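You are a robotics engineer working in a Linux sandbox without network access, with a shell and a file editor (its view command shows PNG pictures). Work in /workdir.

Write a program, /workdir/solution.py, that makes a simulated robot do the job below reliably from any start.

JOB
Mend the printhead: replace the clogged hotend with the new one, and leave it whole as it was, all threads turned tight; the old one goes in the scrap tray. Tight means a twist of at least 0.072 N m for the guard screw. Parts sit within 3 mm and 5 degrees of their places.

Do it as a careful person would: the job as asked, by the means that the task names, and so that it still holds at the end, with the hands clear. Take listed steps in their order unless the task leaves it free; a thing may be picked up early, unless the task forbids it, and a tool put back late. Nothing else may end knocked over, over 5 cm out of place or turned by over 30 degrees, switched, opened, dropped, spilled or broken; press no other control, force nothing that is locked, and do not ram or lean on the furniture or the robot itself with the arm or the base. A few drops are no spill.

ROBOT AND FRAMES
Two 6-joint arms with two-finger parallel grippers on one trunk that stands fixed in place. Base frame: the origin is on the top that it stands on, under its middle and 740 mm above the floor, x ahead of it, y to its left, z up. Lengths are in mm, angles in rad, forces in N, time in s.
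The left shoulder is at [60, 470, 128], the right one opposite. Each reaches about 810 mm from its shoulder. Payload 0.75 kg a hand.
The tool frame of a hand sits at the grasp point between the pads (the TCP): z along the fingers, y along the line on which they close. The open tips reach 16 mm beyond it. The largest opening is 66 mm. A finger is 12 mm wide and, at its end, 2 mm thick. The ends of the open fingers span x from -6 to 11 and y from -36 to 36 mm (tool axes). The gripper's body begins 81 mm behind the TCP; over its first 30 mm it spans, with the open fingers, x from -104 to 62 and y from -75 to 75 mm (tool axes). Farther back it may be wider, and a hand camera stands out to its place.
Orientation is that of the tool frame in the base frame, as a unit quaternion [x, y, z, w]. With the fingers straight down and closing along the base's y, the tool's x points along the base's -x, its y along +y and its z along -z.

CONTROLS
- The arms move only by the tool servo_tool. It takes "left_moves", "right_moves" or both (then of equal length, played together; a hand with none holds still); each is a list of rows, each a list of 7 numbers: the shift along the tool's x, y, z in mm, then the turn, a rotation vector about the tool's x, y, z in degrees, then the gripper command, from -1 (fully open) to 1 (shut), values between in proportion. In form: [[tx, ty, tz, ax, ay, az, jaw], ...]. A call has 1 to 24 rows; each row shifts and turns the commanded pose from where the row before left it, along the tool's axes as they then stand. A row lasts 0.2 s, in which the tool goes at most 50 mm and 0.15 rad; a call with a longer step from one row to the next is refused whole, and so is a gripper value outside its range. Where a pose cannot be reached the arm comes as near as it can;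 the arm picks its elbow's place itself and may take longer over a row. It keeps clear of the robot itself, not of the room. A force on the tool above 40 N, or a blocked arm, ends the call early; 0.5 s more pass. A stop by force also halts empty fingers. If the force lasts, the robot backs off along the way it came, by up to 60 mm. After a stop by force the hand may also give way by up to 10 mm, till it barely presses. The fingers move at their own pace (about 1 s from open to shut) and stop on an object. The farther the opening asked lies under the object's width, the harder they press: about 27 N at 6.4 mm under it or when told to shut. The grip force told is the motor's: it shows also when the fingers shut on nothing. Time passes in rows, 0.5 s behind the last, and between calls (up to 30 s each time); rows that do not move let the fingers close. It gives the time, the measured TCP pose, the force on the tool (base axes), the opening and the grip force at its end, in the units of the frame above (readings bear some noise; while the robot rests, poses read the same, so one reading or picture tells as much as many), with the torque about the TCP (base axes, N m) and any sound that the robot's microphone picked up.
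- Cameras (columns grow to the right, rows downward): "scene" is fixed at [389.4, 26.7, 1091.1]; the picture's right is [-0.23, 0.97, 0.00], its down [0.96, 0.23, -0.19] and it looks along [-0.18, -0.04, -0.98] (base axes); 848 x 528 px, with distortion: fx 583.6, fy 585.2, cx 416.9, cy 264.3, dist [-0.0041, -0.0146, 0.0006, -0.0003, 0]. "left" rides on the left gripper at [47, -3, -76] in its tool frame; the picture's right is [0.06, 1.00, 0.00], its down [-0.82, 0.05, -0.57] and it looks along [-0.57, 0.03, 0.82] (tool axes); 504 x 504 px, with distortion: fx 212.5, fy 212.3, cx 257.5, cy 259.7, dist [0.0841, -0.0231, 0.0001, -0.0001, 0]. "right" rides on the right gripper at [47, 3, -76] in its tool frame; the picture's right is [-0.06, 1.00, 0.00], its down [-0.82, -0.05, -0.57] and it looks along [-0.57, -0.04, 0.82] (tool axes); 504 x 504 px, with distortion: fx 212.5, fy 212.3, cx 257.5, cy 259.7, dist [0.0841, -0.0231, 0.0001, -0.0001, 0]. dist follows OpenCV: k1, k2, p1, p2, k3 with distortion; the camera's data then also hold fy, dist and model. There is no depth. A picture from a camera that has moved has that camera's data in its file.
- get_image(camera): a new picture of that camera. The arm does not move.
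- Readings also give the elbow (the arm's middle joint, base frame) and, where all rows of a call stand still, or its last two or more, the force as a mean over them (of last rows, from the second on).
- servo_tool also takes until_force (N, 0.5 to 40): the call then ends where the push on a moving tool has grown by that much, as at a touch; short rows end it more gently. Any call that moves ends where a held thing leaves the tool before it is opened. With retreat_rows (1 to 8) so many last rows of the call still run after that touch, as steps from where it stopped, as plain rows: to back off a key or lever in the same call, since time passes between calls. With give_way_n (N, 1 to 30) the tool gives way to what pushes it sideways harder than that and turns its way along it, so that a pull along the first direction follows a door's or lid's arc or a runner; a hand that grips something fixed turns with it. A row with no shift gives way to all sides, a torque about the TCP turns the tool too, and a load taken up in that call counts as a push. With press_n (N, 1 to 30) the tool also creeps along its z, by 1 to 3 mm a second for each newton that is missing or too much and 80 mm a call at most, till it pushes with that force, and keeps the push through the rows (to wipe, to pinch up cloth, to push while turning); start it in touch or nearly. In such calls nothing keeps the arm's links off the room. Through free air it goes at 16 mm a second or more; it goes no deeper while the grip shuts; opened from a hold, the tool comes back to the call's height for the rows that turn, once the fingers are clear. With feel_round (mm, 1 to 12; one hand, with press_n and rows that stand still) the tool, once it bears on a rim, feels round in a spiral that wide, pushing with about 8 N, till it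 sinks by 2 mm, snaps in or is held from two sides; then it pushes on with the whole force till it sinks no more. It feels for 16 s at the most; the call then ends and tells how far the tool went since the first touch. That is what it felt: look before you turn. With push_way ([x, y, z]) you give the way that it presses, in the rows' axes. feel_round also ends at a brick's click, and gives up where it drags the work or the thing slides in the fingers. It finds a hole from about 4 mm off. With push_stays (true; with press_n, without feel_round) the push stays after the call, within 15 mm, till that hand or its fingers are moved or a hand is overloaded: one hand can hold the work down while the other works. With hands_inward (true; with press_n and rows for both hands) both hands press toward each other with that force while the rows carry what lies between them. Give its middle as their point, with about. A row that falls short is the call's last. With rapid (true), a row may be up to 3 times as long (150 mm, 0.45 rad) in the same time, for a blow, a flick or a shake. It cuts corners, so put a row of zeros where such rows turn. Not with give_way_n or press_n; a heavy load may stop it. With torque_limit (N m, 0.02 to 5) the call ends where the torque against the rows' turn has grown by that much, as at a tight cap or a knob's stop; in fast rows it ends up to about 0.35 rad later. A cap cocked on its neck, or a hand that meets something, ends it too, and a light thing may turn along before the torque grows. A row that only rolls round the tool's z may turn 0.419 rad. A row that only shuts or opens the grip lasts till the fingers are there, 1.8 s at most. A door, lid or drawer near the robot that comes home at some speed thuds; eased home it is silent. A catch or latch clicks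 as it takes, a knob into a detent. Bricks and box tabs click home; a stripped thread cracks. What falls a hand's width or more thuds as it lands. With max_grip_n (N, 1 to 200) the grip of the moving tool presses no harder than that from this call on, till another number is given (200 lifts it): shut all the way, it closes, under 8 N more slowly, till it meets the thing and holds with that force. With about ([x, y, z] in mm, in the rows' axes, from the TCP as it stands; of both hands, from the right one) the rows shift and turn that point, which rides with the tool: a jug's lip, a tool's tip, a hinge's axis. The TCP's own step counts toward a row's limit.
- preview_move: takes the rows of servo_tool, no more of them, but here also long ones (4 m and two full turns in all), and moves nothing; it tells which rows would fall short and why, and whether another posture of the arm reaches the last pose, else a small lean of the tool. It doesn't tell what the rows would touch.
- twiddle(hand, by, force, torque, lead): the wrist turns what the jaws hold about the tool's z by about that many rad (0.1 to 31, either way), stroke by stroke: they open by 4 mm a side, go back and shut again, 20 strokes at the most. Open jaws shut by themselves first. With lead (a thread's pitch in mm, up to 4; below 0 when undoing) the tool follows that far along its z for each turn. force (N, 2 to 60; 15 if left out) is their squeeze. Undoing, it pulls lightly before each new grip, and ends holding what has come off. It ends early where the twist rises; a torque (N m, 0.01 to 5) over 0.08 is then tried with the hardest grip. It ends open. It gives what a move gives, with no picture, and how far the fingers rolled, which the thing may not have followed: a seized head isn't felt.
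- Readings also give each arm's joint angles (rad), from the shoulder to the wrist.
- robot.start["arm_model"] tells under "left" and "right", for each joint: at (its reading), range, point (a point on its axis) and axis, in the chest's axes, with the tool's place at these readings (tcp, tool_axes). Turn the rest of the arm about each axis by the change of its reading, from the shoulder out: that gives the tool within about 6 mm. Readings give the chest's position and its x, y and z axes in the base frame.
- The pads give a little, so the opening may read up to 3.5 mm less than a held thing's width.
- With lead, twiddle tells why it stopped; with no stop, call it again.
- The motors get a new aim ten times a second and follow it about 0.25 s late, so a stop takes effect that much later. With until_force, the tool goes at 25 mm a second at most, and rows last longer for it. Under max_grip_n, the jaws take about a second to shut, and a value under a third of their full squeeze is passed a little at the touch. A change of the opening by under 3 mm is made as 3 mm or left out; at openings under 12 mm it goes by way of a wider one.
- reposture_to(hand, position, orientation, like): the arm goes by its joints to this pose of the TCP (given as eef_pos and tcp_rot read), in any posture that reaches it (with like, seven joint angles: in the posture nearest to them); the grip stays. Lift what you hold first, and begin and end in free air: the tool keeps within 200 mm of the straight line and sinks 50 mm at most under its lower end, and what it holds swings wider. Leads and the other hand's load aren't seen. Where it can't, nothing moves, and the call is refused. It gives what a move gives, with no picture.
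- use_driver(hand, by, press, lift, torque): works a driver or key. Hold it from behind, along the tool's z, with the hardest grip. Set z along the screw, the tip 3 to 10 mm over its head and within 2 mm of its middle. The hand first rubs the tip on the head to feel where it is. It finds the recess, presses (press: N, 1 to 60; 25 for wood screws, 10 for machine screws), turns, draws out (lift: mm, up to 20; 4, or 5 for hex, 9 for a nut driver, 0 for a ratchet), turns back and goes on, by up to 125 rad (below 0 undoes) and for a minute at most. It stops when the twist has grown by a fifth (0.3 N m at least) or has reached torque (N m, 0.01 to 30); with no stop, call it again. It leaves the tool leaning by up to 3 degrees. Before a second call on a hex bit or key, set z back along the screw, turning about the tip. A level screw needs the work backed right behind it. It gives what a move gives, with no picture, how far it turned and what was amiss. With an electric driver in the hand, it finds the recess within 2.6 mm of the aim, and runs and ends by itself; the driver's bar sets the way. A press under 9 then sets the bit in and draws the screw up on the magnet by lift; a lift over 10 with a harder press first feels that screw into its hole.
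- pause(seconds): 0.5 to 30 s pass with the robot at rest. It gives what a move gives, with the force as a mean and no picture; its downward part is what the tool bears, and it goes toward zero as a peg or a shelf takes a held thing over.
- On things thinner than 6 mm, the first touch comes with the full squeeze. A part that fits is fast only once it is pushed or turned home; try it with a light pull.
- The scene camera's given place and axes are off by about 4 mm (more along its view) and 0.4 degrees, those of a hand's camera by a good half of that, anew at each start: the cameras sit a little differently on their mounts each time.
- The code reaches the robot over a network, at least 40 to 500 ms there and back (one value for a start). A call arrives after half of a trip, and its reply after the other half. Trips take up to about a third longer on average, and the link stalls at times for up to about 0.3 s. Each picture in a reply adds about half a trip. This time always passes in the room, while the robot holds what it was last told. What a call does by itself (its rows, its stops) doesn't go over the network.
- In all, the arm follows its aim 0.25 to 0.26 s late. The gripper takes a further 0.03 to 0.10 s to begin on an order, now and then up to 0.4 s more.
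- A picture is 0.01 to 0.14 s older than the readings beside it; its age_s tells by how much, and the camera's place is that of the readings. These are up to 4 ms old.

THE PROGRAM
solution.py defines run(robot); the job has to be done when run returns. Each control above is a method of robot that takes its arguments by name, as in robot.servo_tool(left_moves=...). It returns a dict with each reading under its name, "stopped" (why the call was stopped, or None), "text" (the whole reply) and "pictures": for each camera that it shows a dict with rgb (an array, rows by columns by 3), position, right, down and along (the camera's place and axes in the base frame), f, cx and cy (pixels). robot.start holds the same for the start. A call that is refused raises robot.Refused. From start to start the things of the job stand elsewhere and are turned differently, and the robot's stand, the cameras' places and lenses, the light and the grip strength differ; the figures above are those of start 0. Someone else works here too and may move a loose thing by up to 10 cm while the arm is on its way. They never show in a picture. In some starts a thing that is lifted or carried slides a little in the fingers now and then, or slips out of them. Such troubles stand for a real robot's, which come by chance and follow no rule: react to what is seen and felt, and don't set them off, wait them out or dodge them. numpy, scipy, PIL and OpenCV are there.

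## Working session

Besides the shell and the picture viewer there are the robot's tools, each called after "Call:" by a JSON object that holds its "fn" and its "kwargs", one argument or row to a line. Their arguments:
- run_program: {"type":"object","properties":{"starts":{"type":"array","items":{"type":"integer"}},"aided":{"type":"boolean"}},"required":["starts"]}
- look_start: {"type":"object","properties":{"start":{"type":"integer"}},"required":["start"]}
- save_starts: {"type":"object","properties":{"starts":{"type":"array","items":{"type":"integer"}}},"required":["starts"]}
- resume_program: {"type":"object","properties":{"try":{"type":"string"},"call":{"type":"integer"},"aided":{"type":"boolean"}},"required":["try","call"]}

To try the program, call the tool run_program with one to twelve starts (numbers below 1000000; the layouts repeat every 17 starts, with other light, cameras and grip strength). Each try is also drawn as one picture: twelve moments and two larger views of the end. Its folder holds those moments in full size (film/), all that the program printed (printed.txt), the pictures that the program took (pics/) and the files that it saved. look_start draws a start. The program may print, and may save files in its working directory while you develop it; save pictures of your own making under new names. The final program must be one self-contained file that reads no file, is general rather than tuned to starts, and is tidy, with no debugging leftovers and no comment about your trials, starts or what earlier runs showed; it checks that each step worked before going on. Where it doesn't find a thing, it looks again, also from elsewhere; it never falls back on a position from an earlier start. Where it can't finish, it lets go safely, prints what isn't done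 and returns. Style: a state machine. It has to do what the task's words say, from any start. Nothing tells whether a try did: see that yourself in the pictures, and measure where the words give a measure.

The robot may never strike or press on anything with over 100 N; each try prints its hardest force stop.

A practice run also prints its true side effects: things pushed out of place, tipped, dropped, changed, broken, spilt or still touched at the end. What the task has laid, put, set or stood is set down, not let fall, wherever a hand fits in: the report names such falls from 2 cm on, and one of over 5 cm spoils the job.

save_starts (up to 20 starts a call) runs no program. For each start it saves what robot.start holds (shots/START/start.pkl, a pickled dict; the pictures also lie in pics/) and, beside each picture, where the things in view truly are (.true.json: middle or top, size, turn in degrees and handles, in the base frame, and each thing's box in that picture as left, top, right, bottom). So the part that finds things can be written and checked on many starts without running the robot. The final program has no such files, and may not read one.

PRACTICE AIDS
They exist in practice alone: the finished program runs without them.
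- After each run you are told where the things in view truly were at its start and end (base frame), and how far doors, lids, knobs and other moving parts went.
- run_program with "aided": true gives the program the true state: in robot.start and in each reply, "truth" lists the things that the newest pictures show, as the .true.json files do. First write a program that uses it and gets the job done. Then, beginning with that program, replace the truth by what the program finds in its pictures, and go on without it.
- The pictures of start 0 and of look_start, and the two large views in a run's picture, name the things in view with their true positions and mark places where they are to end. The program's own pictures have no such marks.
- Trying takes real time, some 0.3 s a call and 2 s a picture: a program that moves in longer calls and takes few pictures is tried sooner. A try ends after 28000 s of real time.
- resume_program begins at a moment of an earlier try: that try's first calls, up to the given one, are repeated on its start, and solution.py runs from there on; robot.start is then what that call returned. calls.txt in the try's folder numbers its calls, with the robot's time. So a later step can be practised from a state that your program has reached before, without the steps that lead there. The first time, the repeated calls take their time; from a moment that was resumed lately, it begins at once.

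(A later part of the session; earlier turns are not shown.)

```bash
cd /workdir && cat src/10_geometry.py src/40_arm.py
```

```text
import itertools

import cv2
import numpy as np
from scipy.spatial.transform import Rotation

# --------------------------------------------------------------------------- geometry
# Poses are 4 x 4 matrices; lengths are in mm and angles in rad.

X, Y, Z = np.eye(3)
DEG = np.pi / 180


def pose(position=(0, 0, 0), turn=(0, 0, 0)):
    """A pose from a position and a rotation (a rotation vector or a matrix)."""
    out = np.eye(4)
    turn = np.asarray(turn, float)
    out[:3, :3] = turn if turn.ndim == 2 else cv2.Rodrigues(turn)[0]
    out[:3, 3] = position
    return out


def shift(x=0.0, y=0.0, z=0.0):
    return pose((x, y, z))


def spin(axis, angle):
    return pose(turn=np.asarray(axis, float) * angle)


def inverse(frame):
    return pose(-frame[:3, :3].T @ frame[:3, 3], frame[:3, :3].T)


def apply(frame, points):
    return np.asarray(points, float) @ frame[:3, :3].T + frame[:3, 3]


def turn_of(frame):
    return Rotation.from_matrix(frame[:3, :3]).as_rotvec()


def twist_of(frame):
    return np.r_[frame[:3, 3], turn_of(frame)]


def from_twist(twist):
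    return pose(twist[:3], twist[3:])


def yaw_of(frame):
    return np.arctan2(frame[1, 0], frame[0, 0])


def tilt_of(frame):
    return np.arccos(min(1.0, abs(frame[2, 2])))


def wrap(angle):
    return (angle + np.pi) % (2 * np.pi) - np.pi


def norm(vector):
    return float(np.linalg.norm(vector))


def unit(vectors):
    return vectors / (np.linalg.norm(vectors, axis=-1, keepdims=True) + 1e-12)


def flat(x, y, yaw=0.0, z=0.0):
    """The pose of a thing that stands level."""
    return pose((x, y, z), Z * yaw)


def downward(position, yaw):
    """A tool pose with the fingers straight down and the camera's side toward yaw."""
    return pose(position, Z * yaw) @ spin(X, np.pi)


def leaning(position, heading, tilt):
    """A tool pose whose fingers lean from straight down toward a heading, the camera below them."""
    return downward(position, heading + np.pi) @ spin(Y, -tilt)


def about(point, change):
    """A change of pose made about a point."""
    return shift(*point) @ change @ shift(*np.negative(point))


def level(frame, height):
    """The level pose that is nearest to frame."""
    return flat(frame[0, 3], frame[1, 3], yaw_of(frame), height)


class Trouble(Exception):
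    """A step did not work."""


# --------------------------------------------------------------------------- the arms

UPPER_ARM, ELBOW_OFFSET, FOREARM, HAND = np.hypot(60, 300), np.arctan2(60, 300), 300.0, 199.8
FULL_OPENING = 66.0
HAND_BALLS = [(0, 0, -96, 35), (45, 0, -90, 28), (-45, 0, -100, 28), (-76, 0, -108, 30), (0, 0, -135, 38), (0, 0, -170, 35)]
JOINT_PLAY = np.array([0.004, 0.0105, 0.008, 0.003, 0.0025, 0.006])
JOINT_STIFFNESS = np.array([240.0, 240.0, 240.0, 75.0, 75.0, 15.0]) * 1000


def jaw_for(opening):
    return float(np.clip(1 - 2 * opening / FULL_OPENING, -1, 1))


def path_between(start, end, step, turn_step=0.11):
    """Evenly spaced poses along the straight way from start to end, end included."""
    turn = turn_of(inverse(start) @ end)
    count = int(max(1, np.ceil(norm(end[:3, 3] - start[:3, 3]) / step), np.ceil(norm(turn) / turn_step)))
    return [pose(start[:3, 3] + (end[:3, 3] - start[:3, 3]) * share, (start @ pose(turn=turn * share))[:3, :3])
            for share in np.arange(1, count + 1) / count]


class Arm:
    """One arm: its kinematics, what its readings are off by, and moves to true poses."""

    def __init__(self, robot, side):
        self.robot, self.side = robot, side
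        model = robot.start["arm_model"][side]
        self.shoulder = np.array(model["point"][1]) + robot.start["chest position"]
        self.sense = np.sign(model["axis"][0][2])
        self.limits = np.delete(model["range"], 2, 0)
        self.note(robot.start)
        self.command = self.read.copy()
        self.jaw = jaw_for(self.opening)
        self.mount = self.given_mount = inverse(self.read) @ Picture(robot.start["pictures"][side]).camera
        self.other = None
        self.errors = np.zeros(12)
        self.stand_doubt = np.array([4, 4, 2, 0.003, 0.003, 0.003])
        self.sightings = []
        self.slack = np.zeros(6)
        self.slack_pose = self.read
        self.weight = 0.0
        self.lag = np.c_[np.zeros(6), JOINT_PLAY]
        self.trim = np.zeros(3)
        self.lag_doubt = np.tile(np.diag([0.004, 0.002]) ** 2, (6, 1, 1))

    # ---- kinematics

    def links(self, q):
        """The elbow's and the wrist's place and the tool's pose at joint angles q."""
        base = spin(Z, self.sense * q[0])[:3, :3]
        elbow = self.shoulder + base @ [np.sin(q[1] + ELBOW_OFFSET), 0, np.cos(q[1] + ELBOW_OFFSET)] * UPPER_ARM
        forearm = base @ spin(Y, q[1] + q[2])[:3, :3]
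        wrist = elbow + forearm[:, 2] * FOREARM
        turn = forearm @ (spin(Z, self.sense * q[3]) @ spin(Y, q[4]) @ spin(Z, self.sense * q[5]))[:3, :3]
        return elbow, wrist, pose(wrist + turn[:, 2] * HAND, turn)

    def forward(self, q):
        return self.links(q)[2]

    def slopes(self, q, point=(0, 0, 0)):
        """How a point of the tool moves with each joint."""
        return np.column_stack([apply(self.forward(q + nudge) - self.forward(q), point) for nudge in np.eye(6) * 1e-4]) * 1e4

    def joints(self, tool):
        """Joint angles for a tool pose, elbow up; stretched out toward it if it is too far."""
        wrist = tool[:3, 3] - tool[:3, 2] * HAND - self.shoulder
        heading = np.arctan2(wrist[1], wrist[0])
        bend = np.arccos(np.clip((wrist @ wrist - UPPER_ARM ** 2 - FOREARM ** 2) / (2 * UPPER_ARM * FOREARM), -1, 1))
        lean = np.arctan2(norm(wrist[:2]), wrist[2]) - np.arctan2(FOREARM * np.sin(bend), UPPER_ARM + FOREARM * np.cos(bend))
        rest = (spin(Z, heading) @ spin(Y, lean + bend))[:3, :3].T @ tool[:3, :3]
        return np.array([self.sense * heading, lean - ELBOW_OFFSET, bend + ELBOW_OFFSET,
                         self.sense * np.arctan2(rest[1, 2], rest[0, 2]), np.arccos(np.clip(rest[2, 2], -1, 1)),
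                         self.sense * np.arctan2(rest[2, 1], -rest[2, 0])])

    def heading(self, point):
        return np.arctan2(point[1] - self.shoulder[1], point[0] - self.shoulder[0])

    def reaches(self, tool):
        """Whether the arm gets to a true pose with room to spare in all joints, and without a straight wrist."""
        q = self.joints(tool)
        read = q - self.errors[:6]
        return bool((read > self.limits[:, 0] + 0.04).all() and (read < self.limits[:, 1] - 0.04).all()
                    and q[2] > ELBOW_OFFSET + 0.42 and q[4] > 0.25 and abs(q[3]) < 1.7)

    def balls(self, q, opening=None):
        """The fingers (ten balls), the hand and the forearm at joint angles q, as rows of x, y, z and radius."""
        half = (self.opening if opening is None else opening) / 2
        pairs = np.array([(2.5, half + 2, 10, 6), (2, half + 6, -8, 12), (0, half + 12, -35, 17), (0, half + 14, -62, 22),
                          (0, 50, -96, 28)])
        hand = np.vstack([pairs, pairs * (1, -1, 1, 1), HAND_BALLS])
        elbow, wrist, tool = self.links(q)
        return np.vstack([np.c_[apply(tool, hand[:, :3]), hand[:, 3]], np.c_[np.linspace(wrist, elbow, 7), np.full(7, 36)]])

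    def trunk_balls(self, q):
        """The arm's foot and its upper arm, likewise."""
        foot = np.c_[self.shoulder - [(0, 0, 75)], [72]]
        return np.vstack([foot, np.c_[np.linspace(self.shoulder, self.links(q)[0], 7), np.full(7, 36)]])

    # ---- from readings to true poses and back

    def note(self, reply):
        """Takes in the readings of a reply. The joints tell the hand's turn more steadily than its quaternion does."""
        self.reply = reply
        self.read = pose(reply[self.side + "_eef_pos"], self.forward(np.delete(reply[self.side + "_joint angles"], 2))[:3, :3])
        self.opening = reply[self.side + "_opening"]
        self.heard = reply.get("heard") or ""

    def modelled(self, read, errors):
        return from_twist(errors[6:]) @ self.forward(self.joints(read) + errors[:6])

    def true(self, read=None):
        """The true pose at a reading: joint and base errors, and near the last sighting what these left over."""
        read = self.read if read is None else read
        apart = twist_of(inverse(self.slack_pose) @ read)
        nearness = np.exp(-(norm(apart[:3]) / 120) ** 2 - (norm(apart[3:]) / 0.8) ** 2)
        return self.modelled(read, self.errors) @ from_twist(self.slack * nearness)

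    @property
    def pose(self):
        return self.true()

    def reading_for(self, target):
        read = target
        for _ in range(5):
            read = read @ inverse(self.true(read)) @ target
        return read

    def sighted(self, tool, covariance):
        """Takes in that the tool was seen to be truly at this pose."""
        whiten = np.linalg.inv(np.linalg.cholesky(covariance + np.diag([0.6] * 3 + [0.003] * 3) ** 2))
        others = [s for s in self.sightings if norm(twist_of(inverse(s[0]) @ self.read) * (1, 1, 1, 100, 100, 100)) > 20]
        self.sightings = others[-24:] + [(self.read, tool, whiten)]
        sigma = np.r_[0.008, 0.012, 0.015, 0.05, 0.05, 0.05, self.stand_doubt]

        def misses(errors):
            return np.concatenate([w @ twist_of(inverse(self.modelled(r, errors)) @ t) for r, t, w in self.sightings]
                                  + [errors / sigma])

        for _ in range(2 if len(self.sightings) < 3 else 1):
            miss = misses(self.errors)
            slopes = np.column_stack([misses(self.errors + nudge) - miss for nudge in np.diag(sigma * 1e-3)]) * 1e3
            self.errors = self.errors - np.linalg.lstsq(slopes, miss, rcond=None)[0] * sigma
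        self.slack = twist_of(inverse(self.modelled(self.read, self.errors)) @ tool)
        self.slack_pose = self.read

    def anchor(self):
        """Moves the frame of the sightings onto the arm's own stand, and gives that change."""
        change = inverse(level(from_twist(self.errors[6:]), 0))
        self.sightings = [(read, change @ tool, whiten) for read, tool, whiten in self.sightings]
        self.errors[6:] = twist_of(change @ from_twist(self.errors[6:]))
        return change

    # ---- the hand's camera

    def picture(self, blank=True):
        picture = Picture(self.robot.get_image(camera=self.side)["pictures"][self.side])
        self.read = picture.camera @ inverse(self.given_mount)
        picture.camera = self.pose @ self.mount
        if blank:
            blank_fingers(picture, self.mount, self.opening)
        return picture

    def facing(self, point, turn, tilt, distance, aside=14):
        """The pose from which the camera sees a point aside of the fingers' way. The angles are in degrees."""
        tool = leaning((0, 0, 0), self.heading(point) + turn * DEG, tilt * DEG)
        return shift(*(point - apply(tool, self.mount[:3, 3] + distance * spin(Y, -aside * DEG)[:3, 2]))) @ tool

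    def calibrate_camera(self):
        """Finds where the camera truly sits on the hand from the outline of the fingers."""
        picture, fingers, given = self.picture(blank=False), finger_shape(self.opening), self.mount

        def mount(x):
            return shift(*x[:3]) @ given @ pose(turn=x[3:])

        steps = np.arange(-8, 8.1, 1)
        places = grid(steps, steps, steps)
        scores = contrast(picture, fingers, [inverse(given) @ shift(*-place) for place in places], 0.9)
        fit = Fit(picture, lambda x: [(fingers, inverse(mount(x)))], [3, 3, 3, 0.003, 0.003, 0.003], (3, 2, 1.5),
                  np.r_[places[scores.argmax()], 0, 0, 0])
        if fit.share[0] > 0.8:
            self.mount = mount(fit.x)
        return fit.share[0] > 0.8

    # ---- moving
    # A joint trails its command by a sag and, with the way that it last turned, by its play: both are learnt.

    def send(self, commands, opening=None, **options):
        """Plays commanded poses, a row each or more where they lie far apart."""
        if opening is not None:
            self.jaw = jaw_for(opening)
        commands = [part for start, end in zip([self.command] + commands, commands) for part in path_between(start, end, 48, 0.14)]
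        for first in range(0, len(commands), 24):
            rows, command = [], self.command
            for following in commands[first:first + 24]:
                step, command = twist_of(inverse(command) @ following), following
                rows.append([*map(float, step[:3]), *map(float, step[3:] / DEG), self.jaw])
            self.note(self.robot.servo_tool(**{self.side + "_moves": rows}, **options))
            self.other.note(self.reply)
            self.command = self.read.copy() if self.reply["stopped"] else command
            if self.reply["stopped"] and "feel_round" not in options:
                raise Trouble(self.reply["stopped"])

    def bend(self, q, weight=None):
        """How far the joints yield to a weight in the hand."""
        return self.slopes(q)[2] * (self.weight if weight is None else weight) / JOINT_STIFFNESS

    def aim(self, q, way=0):
        """The command that brings the joints to q, turning the given ways."""
        return self.forward(q + self.lag[:, 0] + way * self.lag[:, 1] + self.bend(q))

    def follow(self, path, opening=None, touch=False, **options):
        """Leads the joints through a list of angles. With touch, things may be in the way, and nothing is learnt."""
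        at = self.joints(self.read)
        leg, commands = np.zeros(6), []
        for q in path:
            step = np.where(np.abs(q - at) > 0.0012, q - at, 0)
            leg, at = np.where(leg * step < 0, step, leg + step), at + step
            commands.append(self.aim(at, np.sign(leg)))
        self.send(commands, opening, **options)
        if not touch:
            self.learn_lag(np.sign(leg) * (np.abs(leg) > 0.004))

    def move(self, target, step=25.0, **options):
        """Goes straight to a true pose, by so many mm a row."""
        self.follow([self.joints(tool) for tool in path_between(self.read, self.reading_for(target), step)], **options)

    def learn_lag(self, way):
        gap = wrap(self.joints(self.command) - self.joints(self.read)) - self.bend(self.joints(self.read))
        for joint, (lag, doubt) in enumerate(zip(self.lag, self.lag_doubt)):
            shares = np.array([1, way[joint]])
            miss = gap[joint] - lag @ shares
            if not way[joint]:
                miss = np.sign(miss) * max(0, abs(miss) - lag[1] - 0.002)
            if miss:
                doubt += np.diag([0.0006 ** 2 + (abs(miss) > 0.009) * miss ** 2, 0.0002 ** 2])
                gain = doubt @ shares / (shares @ doubt @ shares + 0.0016 ** 2)
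                lag += gain * miss
                doubt -= np.outer(gain, shares @ doubt)
        self.lag[:, 1] = np.clip(self.lag[:, 1], 0.5 * JOINT_PLAY, 1.8 * JOINT_PLAY)
        self.trim = np.zeros(3)

    def approach(self, target, run):
        """Comes to a true pose from the end of run, with a run-up in every joint, so that their friction acts the same each time."""
        wanted = self.reading_for(target)
        goal, above = self.joints(wanted), self.joints(shift(*run) @ wanted)
        along = unit(run) @ self.slopes(goal)
        way = np.sign(np.select([np.abs(above - goal) > 0.002, np.abs(along) > 20], [above - goal, along], (1, 1, 1, -1, 1, 1)))
        back = goal + way * np.maximum(np.abs(above - goal), 0.012)
        self.follow([back, back, (goal + above) / 2, goal], touch=True)

    def settle(self, target, within=0.5, tries=6, point=(0, 0, 0), run=10 * Z):
        """Comes down on a true pose again and again, trimming the aim, till a point of the tool ends where it should."""
        for attempt in range(tries):
            self.approach(shift(*self.trim) @ target, run)
            miss = apply(target, point) - apply(self.pose, point)
            if norm(miss * (1, 1, 0.5)) < within:
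                break
            self.trim = np.clip(self.trim + miss * max(0.45, 0.8 - 0.2 * attempt), -4, 4)

    def nudge(self, *offsets):
        """Shifts the command by each offset in turn, which leaves every joint's friction as it is."""
        self.send([shift(*offset) @ self.command for offset in offsets])

    def feel(self, width, force):
        """Feels round on a rim for the way in, and pushes home."""
        self.send([self.command] * 2, press_n=force, feel_round=width)
        self.command = self.read.copy()

    def press(self, forces):
        """Pushes straight down with one force after the other, and keeps the hand upright and over its place."""
        home = self.read.copy()
        lead = wrap(self.joints(self.command) - self.joints(home))
        give = self.bend(self.joints(home), -1)
        for force in forces:
            goal = self.joints(shift(0, 0, self.read[2, 3] - home[2, 3]) @ home)
            lead += 0.7 * (goal - self.joints(self.read))
            self.send([self.forward(goal + lead + give * force)])
            yield force

    def ease(self):
        """Takes the push out of the command, so that the hand stays where it is when it lets go."""
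        q = self.joints(self.read)
        lead = wrap(self.joints(self.command) - self.joints(self.aim(q)))
        self.send([self.aim(q, np.clip(lead / self.lag[:, 1], -0.8, 0.8))])

    def grip(self, opening, **options):
        self.send([self.command] * 2, opening, **options)
        return self.opening
```

```bash
cd /workdir && cat src/50_bench.py
```

```text
# --------------------------------------------------------------------------- the bench: what is where

MARGIN = 22.0
ON_TABLE = (3, 3, 1.5, 0.01, 0.01, 0.05)
SPOTTED = (8, 8, 2, 0.01, 0.01, 0.12)
IN_HAND = (1.5, 1.5, 1.5, 0.03, 0.03, 0.03)


def apart(these, those):
    """The least gap between two sets of balls."""
    return (np.linalg.norm(these[:, None, :3] - those[:, :3], axis=2) - these[:, 3:] - those[:, 3]).min()


class Thing:
    """A thing, where it is (in the base frame, or on a hand or another thing) and how well that is known."""

    def __init__(self, name, shape, rest=0.0):
        self.name, self.shape, self.rest = name, shape, rest
        self.on = self.place = None
        self.grip_play = np.ones(6)
        self.loosen(ON_TABLE)

    @property
    def pose(self):
        return self.place if self.on is None else self.on.pose @ self.place

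    @property
    def middle(self):
        return apply(self.pose, self.shape.mark)

    @property
    def vague(self):
        """Whether the thing has not been seen from close by where it now is."""
        return self.place is None or self.doubt[0, 0] > 5 ** 2

    def put(self, frame, on=None, doubt=ON_TABLE):
        self.on, self.place = on, frame if on is None else inverse(on.pose) @ frame
        self.loosen(doubt)

    def loosen(self, doubt):
        self.doubt = np.diag(np.square(doubt, dtype=float))

    def rides(self, *carriers):
        return self in carriers or self.on in carriers or (isinstance(self.on, Thing) and self.on.rides(*carriers))


class Room:
    """A map, made from pictures, of how far each spot lies from anything but bare table."""

    CORNER, STEP = np.array([-200.0, -480.0]), 4.0

    def __init__(self, pictures):
        xs, ys = (np.arange(low, high, self.STEP) for low, high in zip(self.CORNER, (500, 480)))
        cells = grid(xs, ys, [0.0]).reshape(len(xs), len(ys), 3)
        central = (np.abs(cells[..., 0] - 120) < 170) & (np.abs(cells[..., 1]) < 350)
        bare = np.zeros(central.shape, bool)
        for picture in pictures:
            shown = picture.shows(cells) & (apply(inverse(picture.camera), cells)[..., 2] > 30)
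            colour = sample(picture.log, picture.pixels(cells)) @ np.transpose([PALE, GREEN, BRIGHT])
            off = np.abs(colour - np.median(colour[shown & central], axis=0))
            bare |= shown & (off < (0.17, 0.07, 0.6)).all(2)
        self.map = cv2.distanceTransform(np.uint8(np.pad(bare[1:-1, 1:-1], 1)), cv2.DIST_L2, 5) * self.STEP

    def __call__(self, points):
        return sample(self.map, ((points[:, :2] - self.CORNER) / self.STEP)[:, ::-1])


class Bench:
    """Keeps track of the things, looks for them, and leads the arms among them."""

    def __init__(self, robot, arms, nest, things):
        self.robot, self.arms, self.nest, self.all = robot, arms, nest, things
        self.scene_change = np.eye(4)

    @property
    def things(self):
        return [thing for thing in self.all if thing.place is not None]

    # ---- looking

    def scene_picture(self):
        picture = Picture(self.robot.get_image(camera="scene")["pictures"]["scene"])
        picture.camera = self.scene_change @ picture.camera
        return picture

    def observe(self, arm, *subjects, picture=None, hand=(1.2, 0.006)):
        """Fits the subjects, what they carry and, if the printhead is near, the hand's pose to a picture of the hand.

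        Gives for each thing the share of its outline that was where the fit has it.
        """
        picture = picture or arm.picture()
        tool, to_camera = arm.pose, inverse(picture.camera)
        near_nest = norm(picture.camera[:3, 3] - self.nest.middle) < 340 and picture.shows(self.nest.pose[None, :3, 3])[0]
        drawn = [thing for thing in self.things if thing.rides(*subjects, *[self.nest] * int(near_nest))
                 and (thing.shape is not SCREW or thing in subjects)]
        roots = {arm: np.diag(np.repeat(hand, 3))} if near_nest else {}
        roots.update({thing: np.linalg.cholesky(thing.doubt + np.diag([0.08] * 3 + [0.001] * 3) ** 2)
                      for thing in drawn if thing is not self.nest})
        slots = {item: slice(6 * k, 6 * k + 6) for k, item in enumerate(roots)}
        hands = {other: other.pose for other in self.arms}

        def change(item, x):
            return from_twist(roots[item] @ x[slots[item]]) if item in roots else np.eye(4)

        def pose_at(item, x):
            if isinstance(item, Arm):
                return hands[item] @ change(item, x)
            own = item.place @ about(item.shape.mark, change(item, x))
            return own if item.on is None else pose_at(item.on, x) @ own

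        def scene(x):
            view = inverse(pose_at(arm, x) @ arm.mount)
            return [(thing.shape, view @ pose_at(thing, x)) for thing in drawn]

        start = np.zeros(6 * len(roots))
        for item, root in roots.items():
            shape, frame = (PRINTHEAD, self.nest.pose) if item is arm else (item.shape, item.pose)
            width = np.linalg.norm(root * np.array([1, 1, 1, 50, 50, 50])[:, None], 2)
            if width > 2.0:
                view = inverse(pose_at(arm, start) @ arm.mount)

                def frame_at(x):
                    if item is arm:
                        return inverse(tool @ from_twist(root @ x) @ arm.mount) @ frame
                    return view @ frame @ about(shape.mark, from_twist(root @ x))

                start[slots[item]] = scatter(picture, shape, frame_at, width)
        blockers = [(thing.shape, to_camera @ thing.pose) for thing in self.things if thing not in drawn]
        fit = Fit(picture, scene, np.ones(len(start)), (7, 5, 3, 2, 1.5), start, blockers)
        shares = {thing: fit.hits[k] / max(fit.shown[k], 8) for k, thing in enumerate(drawn)}
        if near_nest and shares[self.nest] > 0.45 and fit.hits[drawn.index(self.nest)] > 20:
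            arm.sighted(pose_at(arm, fit.x), roots[arm] @ fit.covariance[:6, :6] @ roots[arm].T)
        for thing in drawn:
            if thing in roots and shares[thing] > 0.45:
                thing.place = thing.place @ about(thing.shape.mark, change(thing, fit.x))
                thing.doubt = roots[thing] @ fit.covariance[slots[thing], slots[thing]] @ roots[thing].T
        return shares

    def spot(self, thing, pictures, span=None, shape=None):
        """Searches pictures for a thing on the table, everywhere or within span of its last place.

        A thing that was seen from close by and is still there keeps its pose.
        """
        region = {} if span is None else {"middle": thing.middle[:2], "span": (span, span)}
        blockers = [(MAST, np.eye(4))] + [(other.shape, other.pose) for other in self.things if not other.rides(thing)]
        found = []
        for picture in pictures:
            found += search(picture, shape or thing.shape, thing.rest, blockers=blockers, **region)
            if any(sure > 0.62 for sure, _ in found):
                break

        def merit(pair):
            return pair[0] - (0 if thing.place is None else 0.03 * abs(wrap(yaw_of(pair[1]) - yaw_of(thing.pose))))

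        found = [pair for pair in found if pair[0] > 0.48]
        if found:
            frame = level(max(found, key=merit)[1], thing.rest)
            if thing.vague or norm(apply(frame, thing.shape.mark) - thing.middle) > 25:
                thing.put(frame, doubt=SPOTTED)
        return bool(found)

    def lookouts(self):
        """Pictures from the scene camera, then from the free hands at one lookout after the other."""
        yield self.scene_picture()
        for radius, turn in ((230, 0), (330, 0.45), (330, -0.4), (230, 0.9)):
            for arm in self.arms:
                if not self.load(arm) and self.travel(arm, self.perch(arm, radius, turn), must=False):
                    yield arm.picture()

    def find(self, thing, **options):
        if not self.spot(thing, self.lookouts(), **options):
            raise Trouble(f"the {thing.name} is not to be seen")

    def sight(self, arm, thing):
        """Brings a thing on the table up to date from where the hand is. Tells whether it was about where it should be."""
        picture, before = arm.picture(), thing.pose
        share = self.observe(arm, thing, picture=picture)[thing]
        if share < 0.7:
            seen = thing.place, thing.doubt
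            thing.loosen(SPOTTED)
            if self.spot(thing, [picture], 140) and self.observe(arm, thing, picture=picture)[thing] > max(share + 0.1, 0.55):
                return False
            thing.place, thing.doubt = seen
            if share < 0.5:
                thing.loosen(SPOTTED)
                raise Trouble(f"the {thing.name} is not where it was")
        return norm(thing.middle - apply(before, thing.shape.mark)) < 8 and abs(wrap(yaw_of(thing.pose) - yaw_of(before))) < 0.12

    def visit(self, thing):
        """Has a close look at a thing on the table, with the nearer of the free hands that get there."""
        for arm in sorted(self.arms, key=lambda arm: norm(arm.shoulder - thing.middle)):
            views = ([arm.facing(thing.middle, turn, tilt, distance)]
                     for distance in (180, 230, 290) for tilt in (10, 30) for turn in (0, 40, -40))
            poses = None if self.load(arm) else self.choose(arm, views, 35, 15, ignore=[arm.other])
            if poses and self.travel(arm, poses[0], FULL_OPENING, must=False):
                return self.sight(arm, thing)

    # ---- moving among the things

    def load(self, arm):
        return [thing for thing in self.things if thing.rides(arm)]

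    def carried(self, arm):
        """Points all over what a hand holds, in the tool's frame."""
        into = inverse(arm.pose)
        return np.vstack([np.zeros((0, 3))] + [apply(into @ thing.pose, thing.shape.points) for thing in self.load(arm)])

    def bulk(self, arm, q, opening=None, carried=None):
        """What a hand holds, the hand and its forearm at joint angles q, as balls."""
        carried = self.carried(arm) if carried is None else carried
        return np.vstack([np.c_[apply(arm.forward(q), carried), np.full(len(carried), 1.0)], arm.balls(q, opening)])

    def clearance(self, arm, ignore=(), opening=None, table=True, laden=True):
        """A function that gives, for joint angles, the least gap between the arm with its load and all else."""
        carried = self.carried(arm) if laden else np.zeros((0, 3))
        obstacles = [(MAST, np.eye(4))] + [(thing.shape, inverse(thing.pose)) for thing in self.things
                                           if not thing.rides(arm, *ignore)]
        other = arm.other
        other_q = other.joints(other.pose)
        others = np.vstack([other.trunk_balls(other_q)] + [other.balls(other_q)] * (other not in ignore))

        def gap(q):
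            balls = self.bulk(arm, q, opening, carried)
            gaps = [(shape.distance(apply(into, balls[:, :3])) - balls[:, 3]).min() for shape, into in obstacles]
            low = balls if table else balls[balls[:, 3] > 20]
            return min(*gaps, apart(balls, others), apart(balls[:-7], arm.trunk_balls(q)), (low[:, 2] - low[:, 3]).min())

        return gap

    def choose(self, arm, options, good=MARGIN, least=4.0, **settings):
        """Of lists of poses, the first that the arm reaches with a good gap, or else the one with the best gap."""
        gap, best = self.clearance(arm, **settings), (least, None)
        for poses in options:
            if all(arm.reaches(tool) for tool in poses):
                room = min(gap(arm.joints(tool)) for tool in poses)
                if room >= good:
                    return poses
                if room > best[0]:
                    best = room, poses
        return best[1]

    def perch(self, arm, radius=230, turn=0.0):
        """A pose high over the arm's own side of the table, from which its camera overlooks the middle."""
        heading = arm.heading((200, 0)) - turn * np.sign(arm.heading((200, 0)))
        return leaning((*(arm.shoulder[:2] + radius * np.array([np.cos(heading), np.sin(heading)])), 330), heading, 0)

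    def travel(self, arm, target, opening=None, must=True, meet=False):
        """Takes the hand to a true pose by a way that keeps clear of everything.

        Unless the two are to meet, the other hand first goes to its perch if it is in the way.
        """
        other = arm.other
        if not meet:
            theirs = self.bulk(other, other.joints(other.pose))
            way = np.linspace(arm.joints(arm.pose), arm.joints(target), 6)[1:]
            if min(apart(self.bulk(arm, q), theirs) for q in way) < MARGIN / 2 and other.pose[2, 3] < 320:
                self.travel(other, self.perch(other), meet=True)
        ends = [arm.pose, target]
        start, goal = (arm.joints(tool) for tool in ends)
        gap = self.clearance(arm, opening=max(arm.opening, opening or 0))
        end_gaps = [gap(start), gap(goal)]

        def raised(tool, height, inward):
            pull = unit(np.r_[arm.shoulder[:2] - tool[:2, 3], 0])
            places = (shift(*(pull * way + Z * (height - tool[2, 3]))) @ tool for way in range(inward, inward + 200, 20))
            return arm.joints(next((place for place in places if arm.reaches(place)), tool))

        def steps(a, b):
            way = norm(arm.forward(a)[:3, 3] - arm.forward(b)[:3, 3])
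            count = int(max(way / 28, np.abs(b - a)[:5].max() / 0.09, abs(b - a)[5] / 0.12)) + 1
            return list(np.linspace(a, b, count + 1)[1:]) if np.abs(b - a).max() > 1e-4 else []

        top, best = max(tool[2, 3] for tool in ends), (-np.inf, None, 0)
        for rise, inward in ((None, 0), (0, 0), (30, 0), (70, 0), (30, 90), (130, 0), (130, 90), (200, 0), (200, 120), (280, 120)):
            stops = [start] + [raised(tool, top + rise, inward) for tool in ends if rise is not None] + [goal]
            path = [q for a, b in zip(stops, stops[1:]) for q in steps(a, b)] or [goal]
            gaps = np.array([gap(q) for q in path])
            places = np.array([arm.forward(q)[:3, 3] for q in path])
            needs = [end_gap + 0.25 * np.linalg.norm(places - tool[:3, 3], axis=1) for end_gap, tool in zip(end_gaps, ends)]
            spare = (gaps - np.minimum(np.min(needs, axis=0), MARGIN)).min()
            if spare > best[0]:
                best = spare, path, gaps.min()
            if spare > -3:
                break
        spare, path, least = best
        if not arm.reaches(target) or (spare < -3 and least < 4) or (end_gaps[1] < 10 and not must):
            if must:
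                raise Trouble(f"the {arm.side} hand has no clear way")
            return False
        offsets = np.linspace(arm.joints(arm.read) - start, arm.joints(arm.reading_for(target)) - goal, len(path) + 1)[1:]
        arm.follow(np.array(path) + offsets, opening)
        return True
```

```bash
cd /workdir && sed -n 1,430p src/60_job.py
```

```text
# --------------------------------------------------------------------------- the job

STEPS = ("survey", "calibrate", "unscrew", "guard_off", "duct_off", "clamp_off", "old_out", "scrap", "fetch_new", "new_in",
         "clamp_on", "duct_on", "guard_on", "tighten", "finish")
PAD = shift(-3.8, 0, 0)
NECK = (POST_X, 0, 35)
BLOCK_TOP, DRIVER_REST, DRIVER_WIDTH, DRIVER_WEIGHT = 70.0, 6.0, 41.3, 4.5
SEATED = (0.4, 0.4, 0.4, 0.005, 0.005, 0.008)
ASKEW = (4, 4, 4, 0.1, 0.1, 0.1)
JOLTED = (0.8, 0.8, 0.15, 0.002, 0.002, 0.015)
SHY = (-2.5, 0)
RETRY_OFFSETS = ((0, 0), (0, 0), (0.6, 0), (-0.6, 0), (0, 0.7), (0, -0.7), (1.2, 0), (-1.2, 0))


class Part(Thing):
    """A part of the printhead, and how it is handled.

    foot is its lowest height when seated, pinch where the fingertips take it, width what the jaws then read,
    meets how far above its seat it first touches what guides it, and catch where it may catch on the posts.
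    """

    def __init__(self, name, shape, foot, pinch, yaw, width, opening, meets, catch=0, leans=(0,)):
        super().__init__(name, shape, -foot)
        self.width, self.opening, self.meets, self.catch = width, opening, meets, catch
        self.lift = 66 - foot + 4 * (shape is GUARD)
        self.grasps = [about(pinch, spin(Y, lean * DEG)) @ downward(pinch, (yaw + turn) * DEG) @ shift(0, 0, -TIP) @ PAD
                       for lean in leans for turn in (0, 180)]


class Screw(Thing):
    def __init__(self, name, side):
        super().__init__(name, SCREW)
        self.seat, self.state, self.height = shift(POST_X, side * POST_Y), "unknown", 0.0

    def stands(self, height, state):
        """Notes how far the screw stands above its tight place in the guard."""
        self.place, self.height, self.state = self.seat @ shift(0, 0, height), height, state
        self.loosen((0.4, 0.4, 0.6, 0.005, 0.005, 0.008))


class Job:
    """The state machine. Each state does one step, checks it, and names the next state."""

    def __init__(self, robot):
        self.robot = robot
        self.arms = [Arm(robot, "left"), Arm(robot, "right")]
        self.near, self.far = self.arms
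        self.near.other, self.far.other = self.far, self.near
        self.nest, self.carriage = Thing("printhead", NEST), Thing("carriage", CARRIAGE)
        self.guard = Part("fan guard", GUARD, 50, (-26, 0, 51), 90, 51, 66, 7)
        self.duct = Part("fan duct", DUCT, 10, (-29, 0, 44.4), 90, 44.9, 54, 14, catch=1)
        self.clamp = Part("neck clamp", CLAMP, 29.3, (-7, 0, 35), 90, 12.7, 30, 22, catch=5)
        self.old = Part("clogged hotend", OLD_HOTEND, 12, (-31, 0, 19), 180, 20.8, 38, 7, leans=(-8, 15, -25, 38, -38))
        self.new = Part("new hotend", NEW_HOTEND, 12, (-31, 0, 19), 180, 20.8, 38, 7, leans=(-8, 15, -25, 38, -38))
        self.fan = Thing("small fan", FAN)
        self.screws = [Screw("left guard screw", 1), Screw("right guard screw", -1)]
        self.driver, self.block = Thing("electric driver", DRIVER, DRIVER_REST), Thing("tool block", BLOCK)
        self.tray, self.leaflet = Thing("scrap tray", TRAY), Thing("leaflet", LEAFLET)
        self.driver.width = DRIVER_WIDTH
        self.new.grip_play[3] = 0.1
        self.bench = Bench(robot, self.arms, self.nest, [
            self.nest, self.carriage, self.old, self.new, self.clamp, self.duct, self.fan, self.guard, *self.screws,
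            self.driver, self.block, self.tray, self.leaflet])
        self.room = None
        self.bar = self.bar_as_found = self.driver_home = None

    def run(self, state="survey"):
        failures = dict.fromkeys(STEPS, 0)
        while state != "done":
            following = self.attempt(getattr(self, state))
            failures[state] += following is None or following != "done" and STEPS.index(following) <= STEPS.index(state)
            if failures[state] > 5:
                return self.give_up(state)
            state = following or state
        print("Done: the new hotend is in, the guard screws are tight, and the clogged hotend lies in the scrap tray.")

    # ---- states

    def survey(self):
        """Lifts both hands, and finds the printhead and what stands in the way."""
        for arm in self.arms:
            self.rise(arm)
        self.bench.find(self.nest, shape=PRINTHEAD)
        self.carriage.put(self.nest.pose, self.nest, JOLTED)
        for part in (self.old, self.clamp, self.duct, self.guard):
            part.put(self.nest.pose, self.carriage, SEATED)
        self.fan.put(self.nest.pose, self.duct, SEATED)
        for screw in self.screws:
            screw.put(self.nest.pose @ screw.seat, self.guard, SEATED)
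        self.near, self.far = sorted(self.arms, key=lambda arm: norm(arm.shoulder - self.nest.middle))
        pictures = [self.bench.scene_picture()] + [arm.picture() for arm in self.arms]
        for thing in (self.leaflet, self.block, self.driver, self.tray, self.new):
            self.bench.spot(thing, pictures)
        return "calibrate"

    def calibrate(self):
        """Learns on the printhead what each arm's readings are off by, and then places all things anew."""
        guard = self.guard.middle
        self.near.stand_doubt = np.array([15, 15, 3, 0.003, 0.003, 0.02])
        self.learn_arm(self.near, [[self.near.facing(guard, turn + twist, tilt, distance + more) for more in (0, 40, 90) for twist in (0, -turn / 3)]
                                   for turn, tilt, distance in ((0, 0, 230), (85, 0, 160), (-85, 0, 160), (0, 25, 180))])
        change = self.near.anchor()
        self.bench.scene_change = change @ self.bench.scene_change
        for thing in self.bench.things:
            thing.place = change @ thing.place if thing.on is None else thing.place
        self.near.stand_doubt = self.far.stand_doubt
        self.bench.travel(self.near, self.bench.perch(self.near))
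        guard = self.guard.middle
        self.learn_arm(self.far, [[self.far.facing(guard, turn, tilt, distance) for distance in (210, 250, 300, 360) for turn in turns]
                                  for tilt, turns in ((15, (0, 20, -20)), (38, (0, 15, -15)), (25, (35, -35, 20, -20)))])
        self.look_round()
        return "unscrew"

    def unscrew(self):
        self.work_screws("loose")
        return "guard_off"

    def guard_off(self):
        if self.guard.on is self.carriage:
            self.map_room()
            self.take(self.near, self.guard)
            if not self.draw_off(self.guard):
                for screw in self.screws:
                    screw.state = "unknown"
                return "unscrew"
        self.park(self.guard, self.near)
        return "duct_off"

    def duct_off(self):
        self.remove(self.duct)
        self.park(self.duct, self.near)
        return "clamp_off"

    def clamp_off(self):
        self.remove(self.clamp)
        self.park(self.clamp, self.near)
        return "old_out"

    def old_out(self):
        if self.old.on is self.carriage:
            self.map_room()
        self.remove(self.old, self.old.grasps[:2])
        if self.old.on is self.near:
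            self.hand_over(self.old, self.near, self.far, self.old.grasps)
        return "scrap"

    def scrap(self):
        """Sets the clogged hotend down in the tray, and sees that it lies there."""
        bench, far, old = self.bench, self.far, self.old
        if old.on in (self.carriage, self.near):
            return "old_out"
        if old.on is None and not self.in_tray(old):
            if self.grasp_for(far, old, old.pose, old.grasps) is None:
                self.map_room()
                self.pick_up(self.near, old)
                return "old_out"
            bench.travel(self.near, bench.perch(self.near))
            self.pick_up(far, old)
        if old.on is far:
            self.lay(far, old, self.place_in_tray())
            self.tray.loosen(SPOTTED)
            old.loosen(SPOTTED)
        for thing in (self.tray, old):
            if thing.vague:
                bench.visit(thing)
        if not self.in_tray(old):
            raise Trouble("the clogged hotend does not lie in the tray")
        bench.travel(far, bench.perch(far))
        return "fetch_new"

    def fetch_new(self):
        """Sees to it that the new hotend lies where the near hand can take it the right way round."""
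        new, wanted = self.new, self.new.grasps[:1]
        if new.on is None:
            self.bench.visit(new)
            if self.grasp_for(self.near, new, new.pose, wanted, least=9) is None:
                able = (arm for least in (9, 2) for arm in (self.near, self.far)
                        if self.grasp_for(arm, new, new.pose, new.grasps, least) is not None)
                self.map_room()
                self.pick_up(next(able, self.far), new)
        if new.on in self.arms:
            holder = new.on
            self.hand_over(new, holder, self.near, wanted)
            self.bench.travel(holder, self.bench.perch(holder))
        return "new_in"

    def new_in(self):
        if self.new.on is None and self.grasp_for(self.near, self.new, self.new.pose, self.new.grasps[:1]) is None:
            return "fetch_new"
        self.install(self.new, self.new.grasps[:1])
        return "clamp_on"

    def clamp_on(self):
        self.install(self.clamp)
        return "duct_on"

    def duct_on(self):
        self.install(self.duct)
        return "guard_on"

    def guard_on(self):
        self.install(self.guard)
        self.inspect_screws()
        if max(screw.height for screw in self.screws) > THREAD + 1.7:
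            raise Trouble("a screw has not found its post")
        return "tighten"

    def tighten(self):
        self.work_screws("tight")
        return "finish"

    def finish(self):
        """Takes the hands clear, and has a last look at the printhead and the tray."""
        self.check_seated(self.guard)
        self.look_round()
        self.scrap()
        for arm in self.arms:
            self.bench.travel(arm, self.bench.perch(arm), FULL_OPENING)
        return "done"

    # ---- getting one's bearings

    def rise(self, arm):
        """Leans the arm back, which lifts the hand out of whatever it is among, and takes it to its perch."""
        q = arm.joints(arm.read)
        leans = (q - np.array([0, lean, 0, 0, 0, 0]) for lean in np.arange(0.04, 0.8, 0.04))
        path = list(itertools.takewhile(lambda leant: arm.forward(leant)[2, 3] < 360, leans))
        arm.follow(path or [q], FULL_OPENING)
        self.bench.travel(arm, self.bench.perch(arm), FULL_OPENING)

    def learn_arm(self, arm, views):
        """Looks at the printhead from one pose out of each list of views."""
        chosen = [poses[0] for poses in (self.bench.choose(arm, ([view] for view in options), good=45, least=20) for options in views) if poses]
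        if not any(self.bench.travel(arm, view) and arm.calibrate_camera() for view in chosen):
            raise Trouble(f"the {arm.side} camera does not show its fingers")
        for view in chosen:
            self.bench.travel(arm, view)
            doubt = ((14, 0.07), (6, 0.04), (3, 0.015))[min(len(arm.sightings), 2)]
            self.bench.observe(arm, hand=doubt)
        if len(arm.sightings) < 2:
            raise Trouble(f"the {arm.side} camera does not show the printhead")

    def look_round(self, fallen=()):
        """Takes the hands to their perches, and looks again for all that stands loose on the table.

        A part that has fallen over the printhead, and does not show beside it, is looked for on the carriage.
        """
        bench = self.bench
        perched = [arm for arm in (self.far, self.near)
                   if bench.travel(arm, bench.perch(arm), None if bench.load(arm) else FULL_OPENING, must=False)]
        pictures = [arm.picture() for arm in perched if not bench.load(arm)] + [bench.scene_picture()]
        if self.leaflet.place is None:
            bench.spot(self.leaflet, pictures)
        loose = [thing for thing in (self.block, self.driver, self.tray, self.guard, self.duct, self.clamp, self.new, self.old)
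                 if thing.on is None]
        missing = [thing for thing in loose if not bench.spot(thing, pictures, None if thing.place is None else 150)]
        for thing in loose:
            if thing in fallen and (np.abs(apply(inverse(self.nest.pose), thing.middle)[:2]) < (72, 55)).all():
                frame = level(thing.pose, 0) if thing is self.new and thing not in missing else self.carriage.pose
                thing.put(frame, self.carriage, SEATED if thing is self.old else ASKEW)
            elif thing in missing and thing.vague:
                bench.find(thing)

    def map_room(self):
        """Notes where the table is bare."""
        for arm in self.arms:
            self.bench.travel(arm, self.bench.perch(arm), FULL_OPENING)
        self.room = Room([arm.picture() for arm in self.arms] + [self.bench.scene_picture()])

    # ---- taking and laying parts

    def grasp_for(self, arm, part, frame, grasps, least=4):
        """The best of the grasps for a part that lies at frame, or None."""
        ignore = [part, arm.other] + [self.nest] * int(part.on is self.carriage)
        options = ([frame @ grasp, shift(0, 0, 45) @ frame @ grasp] for grasp in grasps)
        poses = self.bench.choose(arm, options, 16, least, ignore=ignore, opening=part.opening, table=False, laden=False)
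        return poses and inverse(frame) @ poses[0]

    def take(self, arm, part, grasps=None):
        """Shuts the fingers on a part, where it sits or lies."""
        bench, seated = self.bench, part.on is self.carriage
        opening = part.opening + 18 * (seated and part in (self.old, self.new))
        grasps = sorted(grasps or part.grasps, key=lambda grasp: (round(1 + grasp[2, 2], 3), abs(arm.joints(part.pose @ grasp)[5]) > 2.2))
        for _ in range(4):
            grasp = self.grasp_for(arm, part, part.pose, grasps)
            if grasp is None:
                raise Trouble(f"the {arm.side} hand cannot get at the {part.name}")
            bench.travel(arm, shift(0, 0, 45) @ part.pose @ grasp, opening)
            if not seated:
                part.doubt = part.doubt + np.diag(ON_TABLE) ** 2
            if seated and self.carriage_lifted(arm):
                self.seat_carriage()
            elif seated or bench.sight(arm, part):
                break
        else:
            raise Trouble(f"the {part.name} does not stay in one place")
        on_ground = 4 * (part is self.guard and not seated)
        for _ in range(3):
            arm.move(shift(0, 0, 17) @ part.pose @ grasp, 14)
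            if not seated:
                part.loosen((1.5, 1.5, 1, 0.006, 0.006, 0.03))
            if bench.observe(arm, part)[part] < 0.45 and not seated:
                raise Trouble(f"the {part.name} is gone from under the hand")
            if not seated:
                part.place[2, 3] = max(part.place[2, 3], part.rest - 1.5)
            arm.settle(shift(0, 0, on_ground) @ part.pose @ grasp, 1.2 if on_ground else 0.7, 5, (0, 0, TIP))
            if on_ground:
                arm.nudge(-2 * Z, -4 * Z)
            if abs(arm.grip(0) - part.width) < 2.5:
                return part.put(part.pose, arm, part.grip_play * IN_HAND)
            arm.grip(opening)
        if not seated:
            part.loosen(SPOTTED)
        raise Trouble(f"the fingers did not shut on the {part.name} as they should")

    def pick_up(self, arm, part, grasps=None):
        self.take(arm, part, grasps)
        arm.move(shift(0, 0, 35) @ arm.pose, 12)
        self.check_hold(arm, part)

    def check_hold(self, arm, thing):
        """Makes sure that a thing is still in the fingers, and sees how it lies there now."""
        if arm.opening < thing.width - 4:
            raise Trouble(f"the {thing.name} has slipped from the fingers")
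        if thing is self.old:
            return
        picture, before, fits = arm.picture(), thing.place, []
        for doubt in (IN_HAND, (5, 5, 5, 0.15, 0.15, 0.15)):
            thing.put(arm.pose @ before, arm, thing.grip_play * doubt)
            share = self.bench.observe(arm, thing, picture=picture)[thing]
            fits.append((share - 0.08 * len(fits), thing.place, thing.doubt))
            if share > 0.7:
                break
        _, thing.place, thing.doubt = max(fits, key=lambda fit: fit[0])

    def raised(self, part):
        """How far a part is above its seat, in line with the posts."""
        return apply(inverse(self.carriage.pose) @ part.pose, NECK)[2] - NECK[2]

    def carriage_lifted(self, arm, *subjects):
        """Tells, by a look, whether the carriage has come up out of its nest."""
        carriage = self.carriage
        carriage.place = level(carriage.place, 0)
        carriage.loosen((0.8, 0.8, 1.5, 0.025, 0.025, 0.015))
        self.bench.observe(arm, *subjects)
        if carriage.place[2, 3] > 1.5 or tilt_of(carriage.place) > 0.025:
            return True
        carriage.place = level(carriage.place, 0)
        carriage.loosen(JOLTED)
        return False

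    def seat_carriage(self):
        """Takes the carriage by its motor, and draws it off the nest's rim so that it sinks back."""
        arm, carriage = self.near, self.carriage
        grasps = [downward((56, 0, 31), yaw) @ shift(0, 0, -TIP) @ PAD for yaw in (0, np.pi)]
        poses = self.bench.choose(arm, ([shift(0, 0, up) @ carriage.pose @ grasp for up in (0, 45)] for grasp in grasps),
                                  ignore=[self.nest], opening=FULL_OPENING, table=False)
        if not poses:
            raise Trouble("the near hand cannot get at the motor")
        grasp = inverse(carriage.pose) @ poses[0]
        self.bench.travel(arm, poses[1], FULL_OPENING)
        if not self.carriage_lifted(arm):
            return
        arm.move(shift(0, 0, 17) @ carriage.pose @ grasp, 14)
        arm.settle(carriage.pose @ grasp, 1.0, 3)
        arm.grip(0)
        held = inverse(carriage.pose) @ arm.pose
        rounds = [shift(radius * np.cos(angle), radius * np.sin(angle), height) for radius, angle, height
                  in zip(np.linspace(4, 0, 17), np.arange(17) * np.pi / 4, np.linspace(7, 0, 17))]
        arm.follow([arm.joints(arm.reading_for(self.nest.pose @ step @ held)) for step in rounds], touch=True)
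        arm.ease()
        arm.grip(FULL_OPENING)
        arm.move(shift(0, 0, 45) @ arm.pose, 12)
        carriage.place = np.eye(4)

    def draw_off(self, part):
        """Lifts a part that the fingers hold off the carriage, swaying it where it catches. If it won't come, lets go."""
        arm, start = self.near, self.near.pose
        posts, axes = apply(self.carriage.pose, (POST_X, 0, 42)), self.carriage.pose[:3, :3]
        height = part.catch + 4.5

        def lag():
            return start[2, 3] + height - arm.pose[2, 3]

        def sway():
            heights = np.minimum(height + np.linspace(-lag(), lag(), 14), height)
            tilts = [3 * DEG * axes @ (np.sin(angle), np.cos(angle), 0) for angle in np.arange(14) * np.pi / 4]
            arm.follow([arm.joints(arm.reading_for(shift(0, 0, up) @ about(posts, pose(turn=tilt)) @ start))
                        for up, tilt in [*zip(heights, tilts), *[(height, 0 * Z)] * 2]], touch=True)

        while height < part.meets + 9:
            if not part.catch or height > part.catch + 5:
                arm.move(shift(0, 0, height) @ start, 2.5, touch=True)
            for _ in range(3):
                if part.catch and lag() > 2.3:
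                    sway()
            if (lag() > 2.3 or height > part.meets + 4) and self.carriage_lifted(arm, part):
                arm.move(shift(0, 0, 1) @ start, 3, touch=True)
                self.let_go(arm, part, self.carriage.pose, self.carriage)
                return False
            height += 2.5 if lag() > 2.3 else 4.5
        arm.move(shift(0, 0, part.lift) @ start, 8)
        self.check_hold(arm, part)
        return True

    def remove(self, part, grasps=None):
        """Takes a part off the carriage, with a fresh grip as often as it binds."""
        for _ in range(6):
            if part.on is not self.carriage:
                return
            self.take(self.near, part, grasps)
            self.draw_off(part)
        if part.on is self.carriage:
            raise Trouble(f"the {part.name} does not come off")

    def let_go(self, arm, part, frame, on=None):
        arm.ease()
        arm.grip(part.opening)
        part.put(frame, on, SEATED if on is self.carriage else ON_TABLE)
        arm.move(shift(0, 0, 45) @ arm.pose, 12)

    def lay(self, arm, part, frame):
        """Sets a part down at a level pose, feeling for the ground."""
        def aim(height):
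            return shift(0, 0, height) @ frame @ inverse(part.place)

        self.bench.travel(arm, aim(45))
        self.check_hold(arm, part)
```

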